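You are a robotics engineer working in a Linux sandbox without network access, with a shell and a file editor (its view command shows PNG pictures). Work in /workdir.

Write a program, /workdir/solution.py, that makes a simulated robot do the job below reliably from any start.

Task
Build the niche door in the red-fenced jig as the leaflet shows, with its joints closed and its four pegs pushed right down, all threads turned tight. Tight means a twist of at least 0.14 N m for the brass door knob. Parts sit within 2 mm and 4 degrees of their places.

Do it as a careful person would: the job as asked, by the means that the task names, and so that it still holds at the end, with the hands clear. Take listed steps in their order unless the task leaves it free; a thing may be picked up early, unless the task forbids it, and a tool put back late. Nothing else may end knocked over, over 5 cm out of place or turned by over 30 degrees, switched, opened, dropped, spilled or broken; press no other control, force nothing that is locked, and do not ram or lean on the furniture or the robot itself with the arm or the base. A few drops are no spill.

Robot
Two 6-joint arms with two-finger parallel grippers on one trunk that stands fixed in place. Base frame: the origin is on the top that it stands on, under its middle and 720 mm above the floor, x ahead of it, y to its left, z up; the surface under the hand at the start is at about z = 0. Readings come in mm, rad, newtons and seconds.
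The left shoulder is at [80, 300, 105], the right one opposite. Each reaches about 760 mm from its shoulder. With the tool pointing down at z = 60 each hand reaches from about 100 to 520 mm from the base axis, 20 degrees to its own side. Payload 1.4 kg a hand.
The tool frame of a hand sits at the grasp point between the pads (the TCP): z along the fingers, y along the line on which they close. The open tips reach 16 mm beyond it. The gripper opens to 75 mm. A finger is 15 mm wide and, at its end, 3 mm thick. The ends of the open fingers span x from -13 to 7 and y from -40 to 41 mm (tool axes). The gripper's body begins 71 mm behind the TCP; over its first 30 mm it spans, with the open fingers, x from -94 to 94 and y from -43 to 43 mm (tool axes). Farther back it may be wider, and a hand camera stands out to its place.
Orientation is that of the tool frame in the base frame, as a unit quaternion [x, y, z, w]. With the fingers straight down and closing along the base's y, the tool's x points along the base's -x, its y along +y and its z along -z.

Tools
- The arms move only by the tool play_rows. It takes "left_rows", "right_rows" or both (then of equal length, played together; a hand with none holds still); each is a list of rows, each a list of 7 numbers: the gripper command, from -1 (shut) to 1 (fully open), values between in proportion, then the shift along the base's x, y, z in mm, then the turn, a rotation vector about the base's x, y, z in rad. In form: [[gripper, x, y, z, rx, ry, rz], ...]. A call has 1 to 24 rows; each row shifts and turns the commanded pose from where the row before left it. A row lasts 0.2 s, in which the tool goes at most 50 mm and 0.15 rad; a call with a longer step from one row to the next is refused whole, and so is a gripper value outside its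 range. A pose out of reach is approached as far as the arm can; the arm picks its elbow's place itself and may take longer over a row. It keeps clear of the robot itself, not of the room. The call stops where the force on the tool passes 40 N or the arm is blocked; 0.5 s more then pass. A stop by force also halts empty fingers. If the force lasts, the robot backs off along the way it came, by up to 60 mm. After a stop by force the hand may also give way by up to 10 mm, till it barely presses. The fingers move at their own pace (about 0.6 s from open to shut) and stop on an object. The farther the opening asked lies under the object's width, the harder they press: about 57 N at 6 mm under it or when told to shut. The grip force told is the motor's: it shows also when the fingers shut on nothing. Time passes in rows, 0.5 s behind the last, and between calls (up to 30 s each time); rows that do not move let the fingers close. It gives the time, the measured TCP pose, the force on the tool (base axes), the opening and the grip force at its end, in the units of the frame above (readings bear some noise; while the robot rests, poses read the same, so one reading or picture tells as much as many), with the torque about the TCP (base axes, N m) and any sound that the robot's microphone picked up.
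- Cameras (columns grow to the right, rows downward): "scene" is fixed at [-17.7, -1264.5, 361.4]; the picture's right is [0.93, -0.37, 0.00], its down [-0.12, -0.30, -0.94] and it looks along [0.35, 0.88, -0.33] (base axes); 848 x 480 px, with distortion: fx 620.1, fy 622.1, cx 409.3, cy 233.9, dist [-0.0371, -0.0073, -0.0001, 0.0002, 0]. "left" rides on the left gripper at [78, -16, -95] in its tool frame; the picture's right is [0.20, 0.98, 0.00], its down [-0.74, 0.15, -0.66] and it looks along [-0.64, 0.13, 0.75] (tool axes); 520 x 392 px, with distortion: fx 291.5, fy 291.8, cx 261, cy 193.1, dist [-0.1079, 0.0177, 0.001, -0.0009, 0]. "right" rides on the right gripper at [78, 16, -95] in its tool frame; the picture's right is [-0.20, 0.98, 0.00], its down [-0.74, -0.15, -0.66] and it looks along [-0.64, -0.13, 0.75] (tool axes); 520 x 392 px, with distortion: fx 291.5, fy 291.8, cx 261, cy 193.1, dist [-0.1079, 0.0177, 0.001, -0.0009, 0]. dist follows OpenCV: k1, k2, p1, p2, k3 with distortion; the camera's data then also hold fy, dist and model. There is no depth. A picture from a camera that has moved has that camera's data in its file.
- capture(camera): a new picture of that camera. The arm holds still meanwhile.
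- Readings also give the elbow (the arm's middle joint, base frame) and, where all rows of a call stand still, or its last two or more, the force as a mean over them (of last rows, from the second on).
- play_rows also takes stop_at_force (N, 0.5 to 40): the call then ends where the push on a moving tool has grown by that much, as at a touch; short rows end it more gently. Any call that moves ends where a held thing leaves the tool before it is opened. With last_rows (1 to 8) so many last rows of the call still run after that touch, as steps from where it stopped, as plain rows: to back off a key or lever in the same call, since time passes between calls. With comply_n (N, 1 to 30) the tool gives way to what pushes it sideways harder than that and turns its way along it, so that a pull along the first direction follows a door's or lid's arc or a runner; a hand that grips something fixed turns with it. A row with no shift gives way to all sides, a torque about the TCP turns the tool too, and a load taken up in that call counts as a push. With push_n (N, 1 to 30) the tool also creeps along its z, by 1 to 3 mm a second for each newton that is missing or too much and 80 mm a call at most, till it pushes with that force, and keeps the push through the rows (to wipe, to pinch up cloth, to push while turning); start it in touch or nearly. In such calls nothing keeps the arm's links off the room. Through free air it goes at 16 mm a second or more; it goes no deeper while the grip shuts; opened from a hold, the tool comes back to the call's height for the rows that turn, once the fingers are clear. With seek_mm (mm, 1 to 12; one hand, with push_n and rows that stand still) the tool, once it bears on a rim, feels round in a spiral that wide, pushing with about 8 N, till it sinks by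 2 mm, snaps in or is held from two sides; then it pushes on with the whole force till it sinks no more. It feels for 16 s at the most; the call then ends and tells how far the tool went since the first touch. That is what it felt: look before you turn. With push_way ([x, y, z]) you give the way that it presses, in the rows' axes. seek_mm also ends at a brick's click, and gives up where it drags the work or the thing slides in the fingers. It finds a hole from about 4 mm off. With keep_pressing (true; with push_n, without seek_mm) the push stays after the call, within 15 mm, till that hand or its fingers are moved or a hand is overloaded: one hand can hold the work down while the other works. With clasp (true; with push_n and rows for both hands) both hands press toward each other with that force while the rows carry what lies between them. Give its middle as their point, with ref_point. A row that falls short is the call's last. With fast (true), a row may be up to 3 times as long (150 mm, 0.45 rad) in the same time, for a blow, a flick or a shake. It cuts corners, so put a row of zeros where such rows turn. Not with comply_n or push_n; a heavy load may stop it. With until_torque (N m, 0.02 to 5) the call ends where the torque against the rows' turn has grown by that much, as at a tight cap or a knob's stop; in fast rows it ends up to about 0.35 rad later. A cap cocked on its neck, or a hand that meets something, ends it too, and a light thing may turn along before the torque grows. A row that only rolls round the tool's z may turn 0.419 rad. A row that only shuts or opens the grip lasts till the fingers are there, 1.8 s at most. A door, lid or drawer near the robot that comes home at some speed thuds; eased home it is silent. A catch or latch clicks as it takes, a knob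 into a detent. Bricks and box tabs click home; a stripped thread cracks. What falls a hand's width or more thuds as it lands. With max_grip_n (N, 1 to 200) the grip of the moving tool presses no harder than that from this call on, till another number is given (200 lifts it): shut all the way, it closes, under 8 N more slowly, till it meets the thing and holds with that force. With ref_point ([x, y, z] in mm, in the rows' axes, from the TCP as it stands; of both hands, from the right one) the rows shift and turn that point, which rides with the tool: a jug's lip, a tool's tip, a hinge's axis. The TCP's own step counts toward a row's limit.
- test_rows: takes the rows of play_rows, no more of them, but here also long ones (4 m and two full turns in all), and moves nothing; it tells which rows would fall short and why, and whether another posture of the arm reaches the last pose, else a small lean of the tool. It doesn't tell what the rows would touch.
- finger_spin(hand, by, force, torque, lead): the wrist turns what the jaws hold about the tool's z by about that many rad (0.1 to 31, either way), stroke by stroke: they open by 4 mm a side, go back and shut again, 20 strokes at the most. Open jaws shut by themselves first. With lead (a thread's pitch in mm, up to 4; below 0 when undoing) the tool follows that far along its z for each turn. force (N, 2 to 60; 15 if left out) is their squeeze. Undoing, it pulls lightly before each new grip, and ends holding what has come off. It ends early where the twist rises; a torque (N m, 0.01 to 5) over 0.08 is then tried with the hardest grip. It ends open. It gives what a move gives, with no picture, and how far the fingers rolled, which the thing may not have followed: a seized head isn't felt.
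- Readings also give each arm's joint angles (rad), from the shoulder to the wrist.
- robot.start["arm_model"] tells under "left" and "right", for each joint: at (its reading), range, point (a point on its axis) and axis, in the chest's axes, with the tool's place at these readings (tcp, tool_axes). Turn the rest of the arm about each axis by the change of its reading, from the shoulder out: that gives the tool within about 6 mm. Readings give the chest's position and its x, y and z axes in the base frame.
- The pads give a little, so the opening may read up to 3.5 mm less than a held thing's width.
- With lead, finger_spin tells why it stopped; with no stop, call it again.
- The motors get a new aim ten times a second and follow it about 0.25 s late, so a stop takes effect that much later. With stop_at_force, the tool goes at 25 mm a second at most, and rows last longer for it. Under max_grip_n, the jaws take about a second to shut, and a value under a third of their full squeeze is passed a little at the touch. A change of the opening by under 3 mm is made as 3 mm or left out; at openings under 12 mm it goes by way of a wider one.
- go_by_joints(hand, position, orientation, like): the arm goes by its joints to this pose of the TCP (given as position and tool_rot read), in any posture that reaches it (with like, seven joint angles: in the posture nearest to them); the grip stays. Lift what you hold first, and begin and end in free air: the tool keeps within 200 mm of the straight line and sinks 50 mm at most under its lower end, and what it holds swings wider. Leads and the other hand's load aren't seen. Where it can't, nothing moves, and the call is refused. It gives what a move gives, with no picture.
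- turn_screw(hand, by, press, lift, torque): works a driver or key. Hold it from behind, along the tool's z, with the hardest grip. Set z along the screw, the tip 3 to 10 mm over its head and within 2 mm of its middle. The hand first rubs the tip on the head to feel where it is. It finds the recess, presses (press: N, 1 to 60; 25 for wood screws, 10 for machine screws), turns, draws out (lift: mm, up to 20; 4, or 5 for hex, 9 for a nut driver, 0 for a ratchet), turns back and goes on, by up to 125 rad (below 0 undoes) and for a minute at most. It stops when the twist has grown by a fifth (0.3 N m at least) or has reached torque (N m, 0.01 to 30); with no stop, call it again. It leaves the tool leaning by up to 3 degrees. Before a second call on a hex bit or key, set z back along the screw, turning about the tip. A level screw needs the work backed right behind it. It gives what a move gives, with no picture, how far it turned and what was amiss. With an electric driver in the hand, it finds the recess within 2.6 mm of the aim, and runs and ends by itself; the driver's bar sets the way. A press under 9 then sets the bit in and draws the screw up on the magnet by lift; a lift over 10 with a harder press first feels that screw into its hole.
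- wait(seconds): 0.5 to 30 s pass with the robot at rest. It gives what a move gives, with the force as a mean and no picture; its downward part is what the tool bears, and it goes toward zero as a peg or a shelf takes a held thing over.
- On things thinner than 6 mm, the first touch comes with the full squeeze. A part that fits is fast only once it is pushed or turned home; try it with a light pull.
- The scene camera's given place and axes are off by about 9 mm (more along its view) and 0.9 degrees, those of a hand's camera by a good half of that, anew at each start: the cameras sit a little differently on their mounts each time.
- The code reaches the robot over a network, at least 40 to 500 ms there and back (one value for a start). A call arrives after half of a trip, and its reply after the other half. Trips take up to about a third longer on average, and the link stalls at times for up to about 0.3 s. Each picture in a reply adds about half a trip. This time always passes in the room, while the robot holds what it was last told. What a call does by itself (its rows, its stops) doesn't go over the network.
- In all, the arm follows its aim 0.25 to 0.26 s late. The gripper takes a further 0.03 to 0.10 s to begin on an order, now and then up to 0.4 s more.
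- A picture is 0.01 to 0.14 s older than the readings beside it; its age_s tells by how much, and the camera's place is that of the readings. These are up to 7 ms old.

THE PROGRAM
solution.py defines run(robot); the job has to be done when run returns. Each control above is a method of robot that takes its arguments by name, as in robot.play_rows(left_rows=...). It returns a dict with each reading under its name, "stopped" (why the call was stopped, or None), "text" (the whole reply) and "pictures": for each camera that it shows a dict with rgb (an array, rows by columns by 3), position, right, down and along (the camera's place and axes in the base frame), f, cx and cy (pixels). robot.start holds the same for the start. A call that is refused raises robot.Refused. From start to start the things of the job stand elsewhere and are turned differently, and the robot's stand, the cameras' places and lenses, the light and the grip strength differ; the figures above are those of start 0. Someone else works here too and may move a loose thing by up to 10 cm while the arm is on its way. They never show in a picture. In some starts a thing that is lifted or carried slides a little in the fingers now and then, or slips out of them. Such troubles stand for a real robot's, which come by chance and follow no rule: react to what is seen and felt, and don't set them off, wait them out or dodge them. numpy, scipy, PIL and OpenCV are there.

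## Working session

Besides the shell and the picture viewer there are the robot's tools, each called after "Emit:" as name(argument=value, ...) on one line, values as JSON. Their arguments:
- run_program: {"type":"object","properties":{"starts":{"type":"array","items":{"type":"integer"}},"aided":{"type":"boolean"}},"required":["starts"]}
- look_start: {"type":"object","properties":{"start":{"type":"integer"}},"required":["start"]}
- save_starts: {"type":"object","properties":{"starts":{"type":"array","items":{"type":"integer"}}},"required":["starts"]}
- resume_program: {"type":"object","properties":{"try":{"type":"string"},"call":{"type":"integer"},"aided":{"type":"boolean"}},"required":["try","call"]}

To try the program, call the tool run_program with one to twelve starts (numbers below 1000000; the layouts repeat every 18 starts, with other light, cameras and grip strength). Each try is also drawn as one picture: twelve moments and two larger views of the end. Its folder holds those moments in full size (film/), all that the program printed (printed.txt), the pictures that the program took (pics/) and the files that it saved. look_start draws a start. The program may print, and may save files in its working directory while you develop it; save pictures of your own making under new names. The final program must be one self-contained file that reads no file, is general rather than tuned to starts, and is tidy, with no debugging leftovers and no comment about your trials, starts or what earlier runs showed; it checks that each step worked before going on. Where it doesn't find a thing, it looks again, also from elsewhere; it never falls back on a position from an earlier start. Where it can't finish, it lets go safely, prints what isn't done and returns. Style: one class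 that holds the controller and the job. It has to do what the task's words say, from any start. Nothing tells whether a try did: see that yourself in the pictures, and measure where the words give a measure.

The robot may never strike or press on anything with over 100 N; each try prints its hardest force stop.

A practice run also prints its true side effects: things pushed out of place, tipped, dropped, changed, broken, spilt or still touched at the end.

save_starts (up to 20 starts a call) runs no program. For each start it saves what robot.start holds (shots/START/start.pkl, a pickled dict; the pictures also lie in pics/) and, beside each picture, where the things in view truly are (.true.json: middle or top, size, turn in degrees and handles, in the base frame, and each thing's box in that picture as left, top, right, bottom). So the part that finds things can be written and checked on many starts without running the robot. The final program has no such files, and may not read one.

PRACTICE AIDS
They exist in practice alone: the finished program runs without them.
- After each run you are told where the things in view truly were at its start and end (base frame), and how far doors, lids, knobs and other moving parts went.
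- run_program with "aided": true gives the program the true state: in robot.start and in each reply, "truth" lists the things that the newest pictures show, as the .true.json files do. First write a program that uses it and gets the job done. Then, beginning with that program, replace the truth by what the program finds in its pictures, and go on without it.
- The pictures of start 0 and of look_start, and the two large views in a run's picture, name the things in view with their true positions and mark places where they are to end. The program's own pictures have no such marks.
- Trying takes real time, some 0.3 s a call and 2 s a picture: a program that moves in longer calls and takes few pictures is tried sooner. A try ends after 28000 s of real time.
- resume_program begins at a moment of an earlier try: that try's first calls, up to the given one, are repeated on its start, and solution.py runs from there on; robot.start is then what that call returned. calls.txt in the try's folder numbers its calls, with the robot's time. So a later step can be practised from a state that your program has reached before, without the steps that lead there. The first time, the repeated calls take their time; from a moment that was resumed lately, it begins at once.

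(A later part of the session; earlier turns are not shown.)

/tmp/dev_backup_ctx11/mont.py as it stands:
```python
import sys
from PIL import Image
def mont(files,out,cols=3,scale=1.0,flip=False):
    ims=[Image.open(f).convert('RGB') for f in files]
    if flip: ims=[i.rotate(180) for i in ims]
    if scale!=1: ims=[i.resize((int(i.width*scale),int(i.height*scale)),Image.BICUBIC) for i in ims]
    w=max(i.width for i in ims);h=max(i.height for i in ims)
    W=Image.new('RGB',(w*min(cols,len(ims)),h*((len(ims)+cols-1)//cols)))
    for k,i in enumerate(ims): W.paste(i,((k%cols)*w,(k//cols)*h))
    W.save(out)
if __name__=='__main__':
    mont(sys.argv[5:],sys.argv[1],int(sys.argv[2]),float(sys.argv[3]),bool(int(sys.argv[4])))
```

```bash
cd /workdir; cp solution.py /tmp/solution_v042.py; ls runs/042_start58 runs/042_start58/film; cat runs/042_start58/printed.txt; tail -5 runs/042_start61/calls.txt; wc -l runs/042_start61/calls.txt
```

```text
runs/042_start58:
calls.txt
film
film.png
pics
printed.txt
solution.py

runs/042_start58/film:
00_0s.png
01_54s.png
02_148s.png
03_238s.png
04_390s.png
05_624s.png
06_1039s.png
07_1310s.png
08_1620s.png
09_1994s.png
10_2467s.png
11_2969s.png
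Trying again: the right arm was stopped: stopped in row 22 (right hand): the held thing left the tool; the commanded pose is now the measured one.
Trying again: the left arm was stopped: stopped in row 1 (left hand): the held thing left the tool; the commanded pose is now the measured one.
Trying again: the left arm was stopped: stopped in row 22 (left hand): the held thing left the tool; the commanded pose is now the measured one.
Trying again: no peg could be taken.
The door is built.
1054 2087.8 s play_rows
1055 2088.0 s capture
1056 2103.7 s play_rows
1057 2109.2 s play_rows
1058 2110.4 s play_rows
1058 runs/042_start61/calls.txt
```

View /workdir/runs/042_start58/film.png

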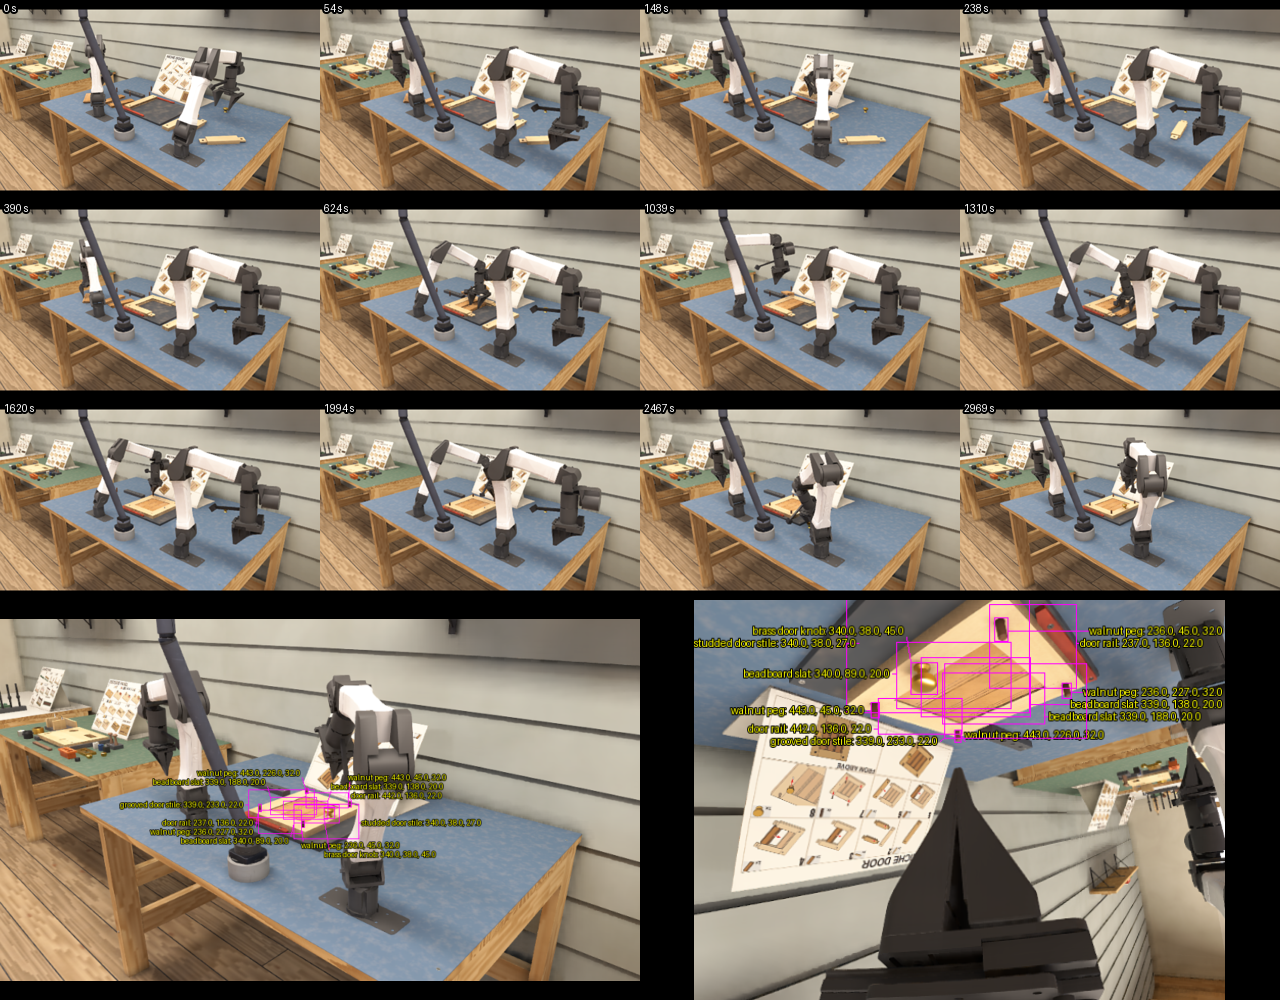

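View /workdir/runs/042_start61/film.png

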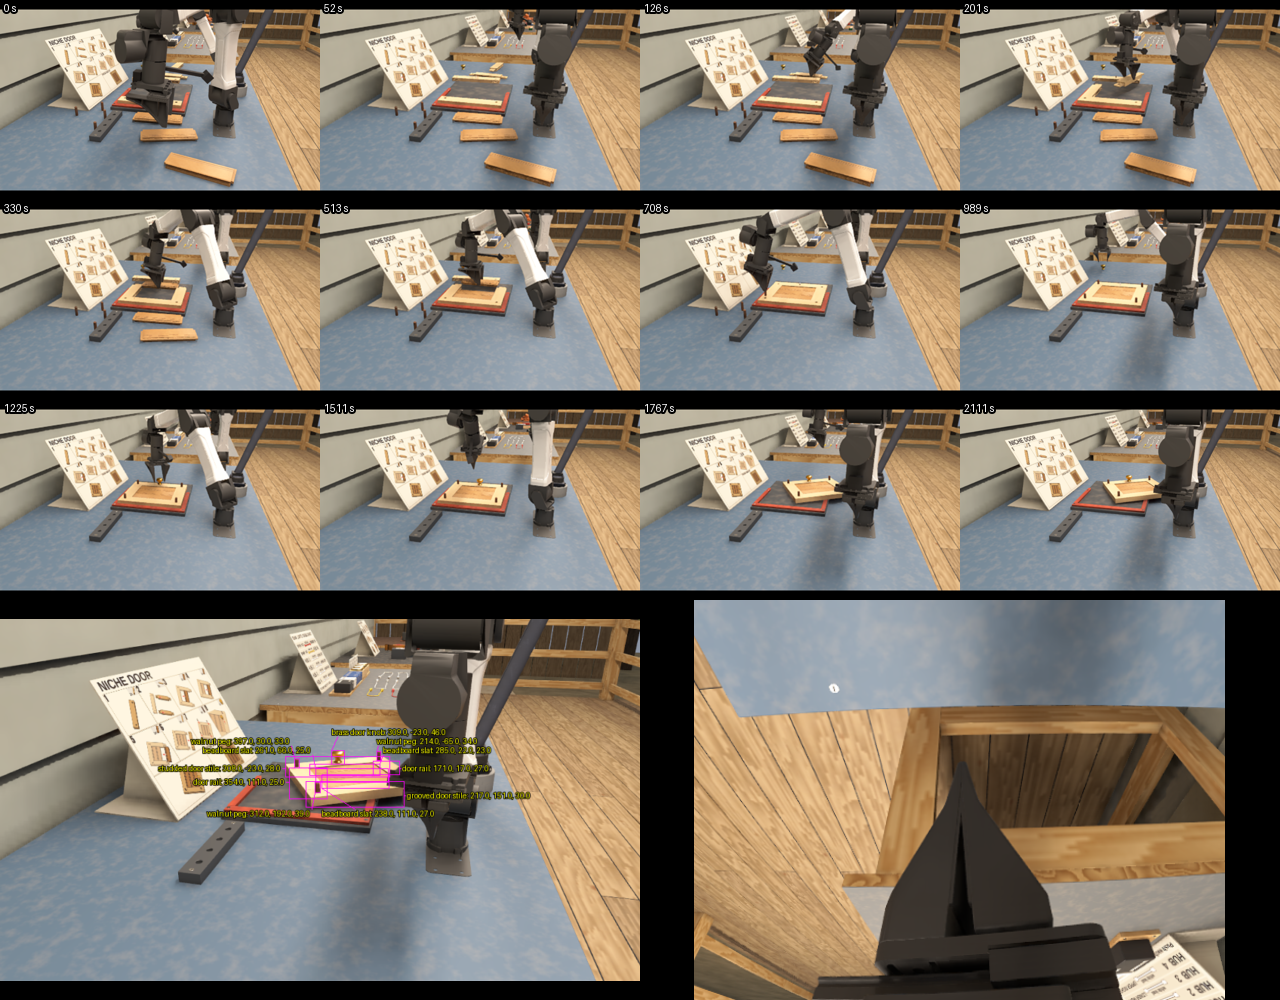

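```bash
cd /workdir; cat dev/mont.py; ls runs/042_start61/pics | wc -l; ls runs/042_start61/pics | tail -30; grep -n capture runs/042_start61/calls.txt | awk '{print NR, $2, $3}' | awk '$2>960' | tr '\n' ';'; head -c 900 runs/042_start61/pics/$(ls runs/042_start61/pics | grep json | tail -1)
```

```text
import sys,glob,cv2,numpy as np
d=sys.argv[1];ims=[]
for n in sys.argv[2:]:
    f=glob.glob(f'/workdir/runs/{d}/pics/{int(n):03d}_*.png')[-1];im=cv2.imread(f)[:392,:520];cv2.putText(im,n,(5,20),0,.7,(0,255,255),2);ims.append(im)
while len(ims)%3: ims.append(ims[0]*0)
cv2.imwrite('/workdir/out/a.png',np.vstack([np.hstack(ims[i:i+3]) for i in range(0,len(ims),3)]))
440
961_left.json
961_left.png
963_left.json
963_left.png
965_left.json
965_left.png
967_left.json
967_left.png
969_left.json
969_left.png
971_left.json
971_left.png
974_left.json
974_left.png
980_right.json
980_right.png
982_right.json
982_right.png
984_right.json
984_right.png
988_left.json
988_left.png
990_left.json
990_left.png
993_left.json
993_left.png
996_left.json
996_left.png
998_left.json
998_left.png
106 980.3 s;107 989.5 s;108 992.1 s;109 1002.9 s;110 1010.8 s;111 1031.6 s;112 1034.4 s;113 1048.1 s;114 1054.0 s;115 1055.1 s;116 1081.1 s;117 1102.3 s;118 1119.0 s;119 1136.1 s;120 1154.5 s;121 1180.4 s;122 1207.7 s;123 1225.5 s;124 1244.0 s;125 1262.8 s;126 1287.4 s;127 1313.4 s;128 1340.5 s;129 1364.9 s;130 1390.6 s;131 1420.7 s;132 1446.0 s;133 1475.8 s;134 1498.8 s;135 1506.7 s;136 1511.1 s;137 1528.4 s;138 1561.8 s;139 1564.6 s;140 1577.1 s;141 1583.6 s;142 1588.0 s;143 1616.4 s;144 1635.6 s;145 1646.2 s;146 1656.0 s;147 1679.3 s;148 1688.0 s;149 1705.2 s;150 1711.6 s;151 1714.2 s;152 1716.5 s;153 1720.1 s;154 1729.7 s;155 1735.0 s;156 1737.4 s;157 1743.0 s;158 1751.2 s;159 1771.7 s;160 1773.9 s;161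 1777.0 s;162 1799.7 s;163 1803.3 s;164 1812.4 s;165 1820.4 s;166 1824.0 s;167 1827.2 s;168 1829.5 s;169 1832.7 s;170 1836.3 s;171 1839.9 s;172 1843.5 s;173 1846.9 s;174 1849.2 s;175 1852.8 s;176 1856.4 s;177 1859.5 s;178 1861.9 s;179 1865.1 s;180 1868.6 s;181 1872.2 s;182 1875.8 s;183 1879.3 s;184 1901.1 s;185 1904.5 s;186 1906.9 s;187 1909.2 s;188 1919.2 s;189 1926.5 s;190 1932.1 s;191 1934.4 s;192 1940.0 s;193 1960.0 s;194 1962.2 s;195 1965.4 s;196 1989.3 s;197 1999.6 s;198 2001.8 s;199 2011.8 s;200 2015.0 s;201 2017.4 s;202 2020.6 s;203 2030.8 s;204 2044.9 s;205 2048.4 s;206 2052.0 s;207 2055.4 s;208 2057.8 s;209 2061.4 s;210 2065.0 s;211 2068.2 s;212 2070.5 s;213 2073.7 s;214 2077.2 s;215 2080.8 s;216 2084.4 s;217 2088.0 s;{"position": [150.9, 450.5, 274.0], "right": [-0.989, 0.1481, -0.0049], "down": [0.0831, 0.5817, 0.8092], "along": [0.1227, 0.7999, -0.5875], "f": 291.5, "cx": 261.0, "cy": 193.1, "fy": 291.8, "dist": [-0.1079, 0.0177, 0.001, -0.0009, 0], "model": "radial", "age_s": 0.041}
```

```bash
cd /workdir; cat dev/p2_shapes.py; cat dev/devbot.py; cat dev/wrapper.py; cat dev/resume.sh
```

```text
# ---------------------------------------------------------------- solid models

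TABLE, PLATE, FENCE, PINE, OAK, WALNUT, BRASS, HOLE, STEEL, PAPER, GROOVE, BEAD = range(12)
COLOURS = np.array([(105, 126, 147), (82, 85, 88), (175, 65, 50), (230, 200, 145), (205, 155, 92), (125, 75, 50),
                    (125, 92, 25), (70, 52, 30), (170, 170, 170), (240, 238, 230), (120, 88, 50),
                    (170, 122, 72)], float)
PLATE_TOP, RACK_TOP, RACK_DEPTH = 12.0, 17.7, 11.7


def box(x, y, z):
    return np.stack(combinations(x, y, z), 1).astype(float)


def lathe(profile, x=0.0, y=0.0, sides=16):
    angles = np.arange(sides) * 2 * np.pi / sides
    return np.array([(x + r * np.cos(a), y + r * np.sin(a), z) for r, z in profile for a in angles])


def holes(x, y, z, radius=5.1):
    return [(lathe([(radius, z - 0.5), (radius, z + 0.02)], side * x, y, 12), HOLE) for side in (-1, 1)]


def make_shape(solids, gap=3.0):
    """A model from convex solids (corners, material), with sample points along all of their edges."""
    pieces, samples = [], []
    for corners, material in solids:
        hull = ConvexHull(corners)
        faces = hull.equations
        distinct = [i for i in range(len(faces)) if not (faces[:i, :3] @ faces[i, :3] > 1 - 1e-7).any()]
        centre = (corners.min(0) + corners.max(0)) / 2
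        pieces.append(Record(corners=corners, faces=faces[distinct], material=material, centre=centre,
                             radius=size(corners - centre).max()))
        for i, neighbours in enumerate(hull.neighbors):
            for k, j in enumerate(neighbours):
                a, b = corners[np.delete(hull.simplices[i], k)]
                if j > i and faces[i, :3] @ faces[j, :3] < 1 - 1e-7 and size(b - a) > 0.8:
                    count = max(1, int(size(b - a) / gap))
                    samples += [(a + (b - a) * t, unit(b - a), faces[i, :3], faces[j, :3], [material] * 3)
                                for t in (np.arange(count) + 0.5) / count]
    samples = np.array(samples)
    buried = [(samples[:, 0] @ piece.faces[:, :3].T + piece.faces[:, 3]).max(1) < -0.01 for piece in pieces]
    points, tangents, face_a, face_b, materials = np.swapaxes(samples[~np.any(buried, axis=0)], 0, 1)
    return Record(solids=pieces, points=points, tangents=tangents, face_a=face_a, face_b=face_b,
                  thin=materials[:, 0] == BEAD)


def jig_shape():
    outline = [(126.1, 23.7), (141.9, 23.7), (141.9, -157.4), (131.1, -157.4), (126.1, -142.4)]
    fences = [np.array([(side * x, y, z) for x, y in outline for z in (PLATE_TOP, 18.6)]) for side in (-1, 1)]
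    fences.append(box((-141.9, 141.9), (22.75, 44), (PLATE_TOP, 18.6)))
    plates = [box((-144.5, 144.5), (-286.4, 51.7), (0, PLATE_TOP)), box((82, 118), (87.3, 278.8), (0, RACK_TOP))]
    return make_shape([(c, PLATE) for c in plates] + [(c, FENCE) for c in fences], 4.0)


def stile_shape(studded):
    solids = [(box((-125, 125), (-22.5, 22.5), (0, 19)), PINE)] + holes(103, 6.5, 19)
    if studded:
        solids += [(box(side * np.array([87.7, 119.3]), (22, 22.52), (5.7, 13.3)), GROOVE) for side in (-1, 1)]
        return make_shape(solids + [(lathe([(3, 19), (3, 30)], sides=10), STEEL)])
    return make_shape(solids + [(box((-119.3, 119.3), (22, 22.52), (5.7, 13.3)), GROOVE)])


def rail_shape():
    return make_shape([(box((-75.2, 75.2), (-22.5, 22.5), (0, 19)), PINE),
                       (box((-107, 107), (-16.6, 14.6), (6, 13)), PINE),
                       (box((-75.1, 75.1), (22, 22.52), (5.7, 13.3)), GROOVE)] + holes(91.3, -1, 13, 5.25))


def slat_shape():
    body = np.vstack([box((-79.7, 79.7), (-27.5, 22.1), (0, 14.5)), box((-79.7, 79.7), (-26, 20.6), (16,))])
    tongue = np.vstack([box((-85.5, 85.5), (-21.5, 25.4), (6, 13)), box((-85.5, 85.5), (27.4,), (8, 11))])
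    beads = [(box((-79, 79), (y - 0.55, y + 0.55), (15.5, 16.02)), BEAD) for y in (9.0, 15.15)]
    return make_shape([(body, OAK), (tongue, OAK), (box((-79.6, 79.6), (-27.52, -27), (0, 13.3)), GROOVE)] + beads)


def leaflet_shape():
    """The leaning board, in slices so that it also serves as an obstacle; its foot runs along y."""
    slices = [box((0, 3), (-210, 210), (low, low + 26)) for low in np.arange(10) * 26]
    return make_shape([(corners + corners[:, 2:] * [0.578, 0, 0] + 5.1 * UP, PAPER) for corners in slices], 8.0)


SHAPES = {
    "jig": jig_shape(), "grooved stile": stile_shape(False), "studded stile": stile_shape(True),
    "rail": rail_shape(), "slat": slat_shape(), "leaflet": leaflet_shape(),
    "peg": make_shape([(lathe([(3.7, 0), (5, 1.3), (5, 34.7), (3.7, 36)]), WALNUT)], 2.0),
    "knob": make_shape([(lathe([(10, 0), (10, 1.2), (6, 5)], sides=24), BRASS), (lathe([(6, 4), (6, 10)]), BRASS),
                        (lathe([(6, 9), (15, 17.7), (15, 24), (12, 26.3), (7, 27.6), (2, 28)], sides=24), BRASS)], 2.0),
}

# Cross-sections of a finger: (x, z) of its back and of its front edge, and its thickness.
FINGER_SECTIONS = [((-8.5, 12), (6.5, 16), 2), ((-18, 0), (7, 0), 4.5), ((-29, -15), (7.4, -15), 6.9),
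                   ((-56, -52), (8, -52), 22), ((-61, -68), (7, -68), 23.5)]


def finger_sections(opening):
    return [[np.array([(x, side * (opening / 2 + y), z) for x, z in (back, front) for y in (0, thick)])
             for back, front, thick in FINGER_SECTIONS] for side in (-1, 1)]


def finger_outline(opening):
    """The open fingers' silhouette as the hand camera sees it, dark against the background."""
    lines = [((6.4, 1.68, 15.8), (7.4, 6.61, -15.4), 14, 1), ((7.4, 6.61, -15.4), (8.3, 20.15, -49.9), 20, 1),
             ((-7.75, -0.31, 11.8), (-44.1, 0.56, -36.3), 24, -1), ((6.4, 1.68, 15.8), (2.15, 0, 14.7), 1, -1)]
    rows = []
    for side in (-1, 1):
        for a, b, count, sign in lines:
            a, b = (np.array([a, b]) + [0, opening / 2, 0]) * [1, side, 1]
            rows += [(a + (b - a) * t, unit(b - a), np.full(3, -50.0 * side * sign))
                     for t in (np.arange(count) + 1) / (count + 1)]
    points, tangents, contrast = np.swapaxes(rows, 0, 1)
    return Record(solids=[], points=points, tangents=tangents, contrast=contrast, thin=np.zeros(len(points)))


def hand_points(opening):
    """Points on the fingers and, with a margin, on the gripper's body and its camera, in the tool frame."""
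    sections = [s for finger in finger_sections(opening) for s in finger]
    body = [box((-100, -80, -62, -44, 6), np.linspace(-47, 47, 7), (-66,)), box((-100,), (-47, 0, 47), (-115,))]
    camera = [box((x,), np.linspace(-36, 36, 5), (z,)) for x, z in ((45, -90), (78, -76), (98, -92), (90, -115))]
    return np.vstack(sections + body + camera)


def nominal_mount(hand):
    side = 1 if hand == "left" else -1
    return frame((77.6, -16.3 * side, -94.3), [(0.2027 * side, 0.9792, 0), (-0.7375, 0.153 * side, -0.6576),
                                               (-0.6435, 0.133 * side, 0.7534)])


"""dev subclass: logging, overlays, checkpoints, truth-based finding"""
import sys,os,time,json,traceback,copy
from dbg import *
import door
class Budget(Exception): pass
class Proxy:
    first,budget=0,1300
    def __init__(s,robot,bot=None): s.r=robot;s.n=0;s.log=open('log.txt','a',buffering=1);s.truth={};s.t0=time.time()
    def __getattr__(s,name):
        f=getattr(s.r,name)
        if name in('start','Refused'): return f
        def call(**k):
            if s.n-s.first>s.budget or time.time()-s.t0>7000: raise Budget('call budget')
            r=f(**k);s.n+=1
            o={a:b for a,b in k.items() if not a.endswith('_rows')};h=k.get('hand') or k.get('camera') or('left' if 'left_rows' in k else 'right')
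            if name=='play_rows':
                R=np.array(k[h+'_rows']);d=R[:,1:].sum(0);d[3:]*=57.3
                s.log.write(f"#{s.n} t{r['clock']:.1f} {h[0]} n{len(R)} g{R[-1,0]:.2f} d{d} {o or ''} -> {np.array(r[h+'_position'])} F{np.array(r[h+'_ft_force'])} w{r[h+'_grip_width']} {r['stopped'] or ''}\n")
            elif name!='capture': s.log.write(f"#{s.n} {name} {o} {r['text'][:600]}\n")
            s.last=r
            if name!='capture': pickle.dump((s.n,name,k,{a:b for a,b in r.items() if a not in('pictures','truth')}),open('calls.pkl','ab'))
            if r.get('truth'): s.lasttruth=r['truth'];pickle.dump((s.n,r['truth']),open('truths.pkl','ab'))
            return r
        return call
def truth_pose(t):
    k=t['name'];c=t['centre'];z=t['foot_top_z'][0]
    if 'leaflet' in k: return flat(c[0],c[1],0,t['yaw']+90)@pose((-96,0,0))
    return flat(c[0],c[1],z,t['yaw']+(0 if 'rail' in k or 'peg' in k or 'knob' in k else 90)+(180 if 'stile' in k and 0 else 0))
class Dev(DoorBuilder):
    def __init__(s,robot):
        super().__init__(Proxy(robot));s.np=0;pickle.dump({k:({h:v[h] for h in HANDS} if k=='pictures' else v) for k,v in robot.start.items()},open('start.pkl','wb'))
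    def say(s,*a): s.robot.log.write(' '.join(map(str,a))+'\n')
    def tell(s,*a): s.say(*a);print(*a)
    def accept(s,fit): super().accept(fit);s.lastfit=fit
    def fit(s,view,bodies,seeds=1,guess=None):
        f=super().fit(view,bodies,seeds,guess);s.tried=f
        if f is not None and (f.shares.min()<.5): s.say('      weak',[(b.kind,int(c),round(float(x),2)) for b,c,x in zip(f.bodies,f.counts,f.shares) if x<.5])
        return f
    def capture(s,hand):
        v=super().capture(hand);s.np+=1;v.n=s.robot.n
        pickle.dump((hand,v.lens,{k:x for k,x in v.reading.items() if k.startswith(hand)}),open(f'v{v.n:03d}.pkl','wb'));return v
    def study(s,view,seeds=1):
        if not hasattr(view,'n'): view.n=0
        s.lastfit=s.tried=None;s.take_reading(view.hand,view.reading);T0=s.tool(view.hand);out=super().study(view,seeds);f=s.lastfit or s.tried
        n=getattr(view,'n',0);cv2.imwrite(f'o{n:03d}.jpg',overlay(view,f,1.5)[:,:,::-1])
        if s.lastfit: pickle.dump((f.poses,[b.kind for b in f.bodies],f.shares,view.free>0,[(b.kind,s.where(b)) for b in s.known() if not any(b is x for x in f.bodies)]),open(f'f{n:03d}.pkl','wb'))
        s.say(f'#{n} look',view.hand[0],'dtool',dsix(T0,s.tool(view.hand)),[(b.kind[:4],int(c),round(float(x),2)) for b,c,x in zip(f.bodies,f.counts,f.shares)] if s.lastfit else 'NOFIT')
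        return out
    def rel(s,body): return six(inv(s.jig.T)@s.where(body))
    def plan(s,*a,**k):
        t=time.time();p=super().plan(*a,**k)
        if p: s.say('plan',p.part.kind,six(p.part.T)[[0,1,2,5]],p.hand,'cost',round(p.cost,1),'goal',p.goal,'rest',None if p.rest is None else six(p.rest)[[0,1,2,5]],'take',six(p.way@p.hold@about(1,180)),round(time.time()-t,1),'s')
        return p
    def checkpoint(s,step):
        name=step.name.replace(' ','').replace('dooragainstthebackfence','end')+('_%d'%step.tries if step.tries else '')
        d={k:v for k,v in s.__dict__.items() if k not in('robot','lastfit','tried','steps','troubles','survey')};d['state']=[(t.part,t.tries) for t in s.steps];pickle.dump((s.robot.n,d),open(f'cp_{name}.pkl','wb'));s.say('checkpoint',name,'call',s.robot.n)
    @classmethod
    def resume(cls,robot,path):
        s=cls.__new__(cls);n,d=pickle.load(open(path,'rb'));s.__dict__.update(d);s.robot=Proxy(robot);s.robot.n=s.robot.first=n
        for b in s.bodies:
            if b.kind in SHAPES: b.shape=SHAPES[b.kind]
            b.last=getattr(b,'last',None)
        for a in s.arms.values(): a.aim=None;a.balked=getattr(a,'balked',[])
        s.troubles=(RuntimeError,robot.Refused);s.steps=s.leaflet_steps()
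        if 'state' in d:
            for t,(p,k) in zip(s.steps,d['state']): t.part,t.tries=p,k
        else:
            s.grooved.fitted=False
            for t in s.steps:
                if t.name in d['done']: t.part=min([p for p in t.parts if p.fitted],key=lambda p:size(s.offset(p,t.place)[:2]))
        s.survey=lambda:None
        s.note({**robot.start,'stopped':None});return s
    def search(s,part):
        s.tell('search',part.kind,six(s.where(part))[:3].round());super().search(part);s.tell('found',six(part.T).round())
    def check_hold(s,hand,part):
        T=part.T;r=super().check_hold(hand,part);d=dsix(T,part.T)
        (s.tell if not r or size(d[:3])>3 or size(d[3:])>3 else s.say)('hold',part.kind,r,d.round(1));return r
class Clumsy(Dev):
    '''drops what it carries: plan = {kind: number of drops}'''
    drops={};slip=False;rng=np.random.default_rng(int(time.time()));bias=.75
    def travel(s,hand,target):
        p=s.held(hand);s.slip=bool(p) and s.drops.get(p.kind,0)>0 and getattr(p,'n',0)<s.each
        try: super().travel(hand,target)
        finally: s.slip=False
    each=1
    def play(s,hand,steps,**o):
        if not s.slip or len(steps)<7: return super().play(hand,steps,**o)
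        s.slip=False;p=s.held(hand);s.drops[p.kind]-=1;p.n=getattr(p,'n',0)+1
        at=carry(inv(s.door()),s.where(p)[:3,3]+np.cumsum(np.array(steps)[:,:3],0));ks=np.arange(3,len(steps)-1)
        over=[k for k in ks if abs(at[k-1,0])<135 and -230<at[k-1,1]<50]
        k=s.rng.choice(over if over and s.rng.random()<s.bias else ks);first=max(k-18,0)
        if first: super().play(hand,steps[:first])
        g=min(1,(WIDTHS[p.kind]+14)/37.5-1);rows=[[-1,*map(float,x)] for x in steps[first:k]]+[[g,*map(float,x)] for x in steps[k:k+2]]+[[-1,0,0,0,0,0,0]]*4
        s.note(s.robot.play_rows(**{hand+'_rows':rows}));s.arms[hand].aim=None
        t=[t for t in getattr(s.robot,'lasttruth',[]) if p.kind.split()[0] in t['name']];t=min(t,key=lambda t:size(np.array(t['centre'][:2])-s.where(p)[:2,3])) if t else None
        raise RuntimeError(f"DROP {p.kind} w{s.arms[hand].opening} "+(f"{t['centre']} yaw {t['yaw']} tilt {t['tilt']}" if t else ''))
def start_number(): return int(os.getcwd().split('start')[-1].split('_')[0])
import sys
sys.path.insert(0,'/workdir/dev')
from devbot import *
def run(robot):
    b=Dev(robot)
    try: b.run()
    except Exception: b.tell(traceback.format_exc()[-600:])
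#!/bin/sh
# resume.sh RUNDIR NAME
sed "s#Dev(robot)#Dev.resume(robot,'/workdir/runs/$1/cp_$2.pkl')#" /workdir/dev/wrapper.py > /workdir/solution.py; grep "checkpoint $2 " /workdir/runs/$1/log.txt
```

```bash
cd /workdir; awk '$2>1040 && $2<1720 && $4=="capture"{printf "%s:%s ", $1, $2}' runs/042_start61/calls.txt; echo; L=$(awk '$2>1040 && $2<1720 && $4=="capture"{print $1}' runs/042_start61/calls.txt); python - $L <<'EOF'
import sys,glob,cv2,numpy as np
ims=[]
for n in sys.argv[1:]:
    f=glob.glob(f'/workdir/runs/042_start61/pics/{int(n):03d}_*.png')[-1];im=cv2.resize(cv2.imread(f),(312,235),interpolation=cv2.INTER_AREA);cv2.putText(im,n,(5,20),0,.7,(0,255,255),2);ims.append(im)
while len(ims)%6: ims.append(ims[0]*0)
cv2.imwrite('/workdir/out/a.png',np.vstack([np.hstack(ims[i:i+6]) for i in range(0,len(ims),6)]))
EOF
```

```text
581:1048.1 584:1054.0 585:1055.1 600:1081.1 615:1102.3 627:1119.0 638:1136.1 650:1154.5 664:1180.4 678:1207.7 690:1225.5 702:1244.0 714:1262.8 727:1287.4 739:1313.4 755:1340.5 767:1364.9 781:1390.6 794:1420.7 807:1446.0 812:1475.8 817:1498.8 819:1506.7 821:1511.1 826:1528.4 831:1561.8 834:1564.6 840:1577.1 845:1583.6 850:1588.0 870:1616.4 880:1635.6 882:1646.2 884:1656.0 888:1679.3 890:1688.0 895:1705.2 897:1711.6 899:1714.2 901:1716.5 Traceback (most recent call last):
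  File "<stdin>", line 4, in <module>
IndexError: list index out of range
```

View /workdir/out/a.png

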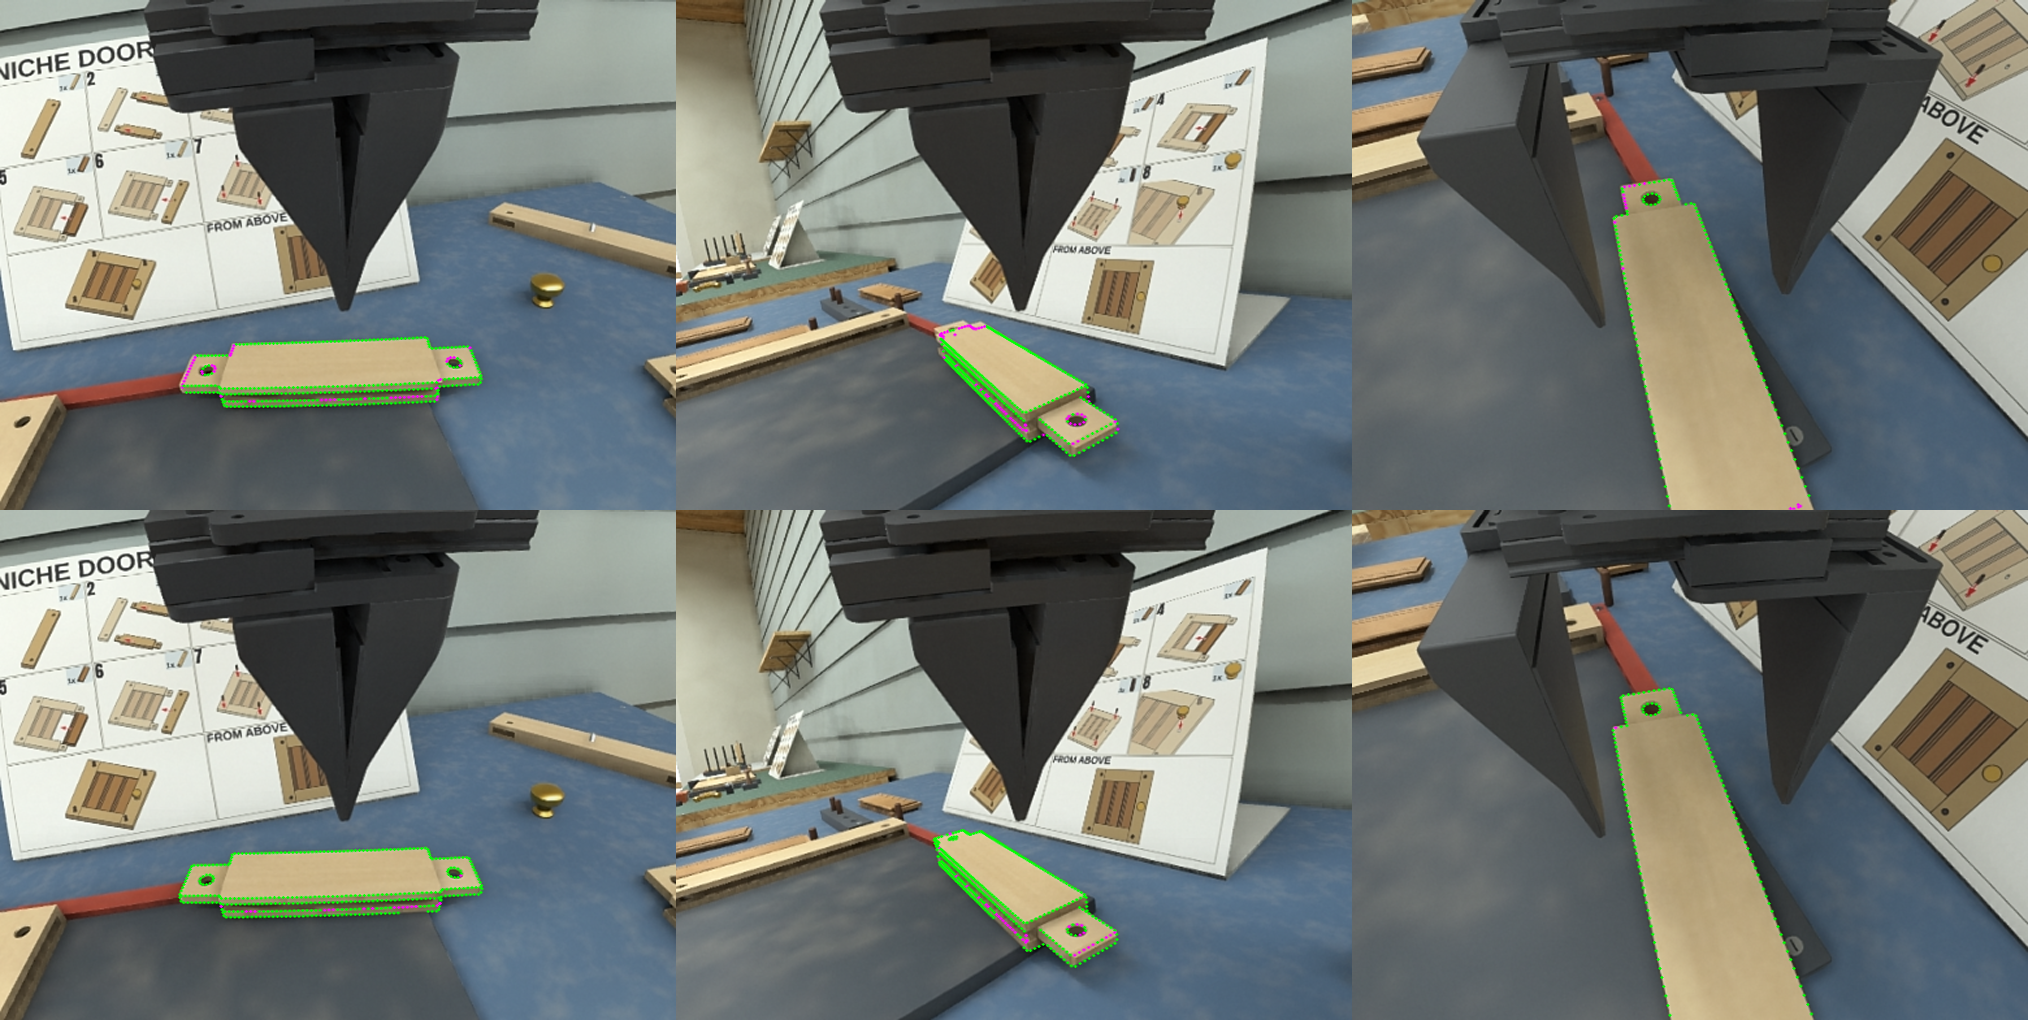

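```bash
cd /workdir; ls runs/042_start61/pics | grep png | sort -n | tr '\n' ' ' | cut -c1-4000; echo; cat > /tmp/m2.py <<'EOF'
import sys,glob,cv2,numpy as np,os
d,lo,hi=sys.argv[1],int(sys.argv[2]),int(sys.argv[3]);w=int(sys.argv[4]) if sys.argv[4:] else 6
fs=sorted([f for f in glob.glob(f'/workdir/runs/{d}/pics/*.png') if 'scene' not in f],key=lambda f:int(os.path.basename(f).split('_')[0]))
ims=[]
for f in fs:
    n=int(os.path.basename(f).split('_')[0])
    if lo<=n<=hi:
        im=cv2.resize(cv2.imread(f),(1872//w,1410//w),interpolation=cv2.INTER_AREA);cv2.putText(im,os.path.basename(f)[:-4],(5,20),0,.6,(0,255,255),2);ims.append(im)
while len(ims)%w: ims.append(ims[0]*0)
cv2.imwrite('/workdir/out/a.png',np.vstack([np.hstack(ims[i:i+w]) for i in range(0,len(ims),w)]))
EOF
python /tmp/m2.py 042_start61 575 895
```

```text
000_left.png 000_right.png 000_scene.png 006_left.png 008_left.png 011_left.png 013_left.png 016_left.png 018_left.png 021_left.png 023_left.png 026_left.png 028_left.png 031_left.png 034_right.png 037_right.png 039_right.png 042_right.png 044_right.png 047_right.png 049_right.png 052_right.png 054_right.png 057_right.png 059_right.png 063_right.png 067_right.png 074_right.png 078_right.png 099_right.png 101_right.png 106_right.png 110_right.png 119_right.png 122_right.png 140_right.png 142_right.png 144_right.png 149_left.png 152_left.png 160_left.png 164_left.png 174_left.png 178_left.png 180_left.png 184_left.png 191_left.png 194_left.png 226_left.png 229_left.png 237_left.png 239_left.png 242_left.png 244_left.png 246_left.png 249_left.png 256_left.png 261_left.png 299_left.png 301_left.png 311_left.png 313_left.png 315_left.png 318_left.png 324_left.png 326_left.png 367_left.png 369_left.png 378_left.png 380_left.png 386_right.png 389_right.png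 394_right.png 396_right.png 422_right.png 424_right.png 433_right.png 436_right.png 440_left.png 443_left.png 448_left.png 452_left.png 456_left.png 470_left.png 472_left.png 475_left.png 478_left.png 484_left.png 488_left.png 492_left.png 504_left.png 506_left.png 512_right.png 517_left.png 522_left.png 528_left.png 530_left.png 531_left.png 544_left.png 546_left.png 552_right.png 556_left.png 560_left.png 569_left.png 573_left.png 576_left.png 589_left.png 591_left.png 596_right.png 599_right.png 602_right.png 608_right.png 615_right.png 620_left.png 623_left.png 632_left.png 635_left.png 636_left.png 651_left.png 667_left.png 679_left.png 690_left.png 702_left.png 717_left.png 731_left.png 744_left.png 756_left.png 768_left.png 781_left.png 794_left.png 810_left.png 823_left.png 837_left.png 850_left.png 864_left.png 869_right.png 874_left.png 876_left.png 879_left.png 884_right.png 889_left.png 892_left.png 898_left.png 903_left.png 908_left.png 929_left.png 939_left.png 941_left.png 943_left.png 948_right.png 950_right.png 955_left.png 957_left.png 959_left.png 961_left.png 963_left.png 965_left.png 967_left.png 969_left.png 971_left.png 974_left.png 980_right.png 982_right.png 984_right.png 988_left.png 990_left.png 993_left.png 996_left.png 998_left.png 1000_left.png 1002_left.png 1004_left.png 1007_right.png 1009_right.png 1011_right.png 1013_right.png 1015_right.png 1017_right.png 1019_right.png 1021_right.png 1024_right.png 1026_right.png 1028_right.png 1030_right.png 1032_right.png 1034_right.png 1039_left.png 1041_left.png 1043_left.png 1045_left.png 1047_left.png 1050_left.png 1052_left.png 1054_left.png 1056_left.png 1062_right.png 1064_right.png 1066_right.png 1070_left.png 1073_left.png 1075_left.png 1078_left.png 1080_left.png 1082_left.png 1084_left.png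 1087_left.png 1092_right.png 1094_right.png 1096_right.png 1098_right.png 1100_right.png 1102_right.png 1105_right.png 1107_right.png 1109_right.png 1111_right.png 1113_right.png 1115_right.png 1117_right.png 1119_right.png 
```

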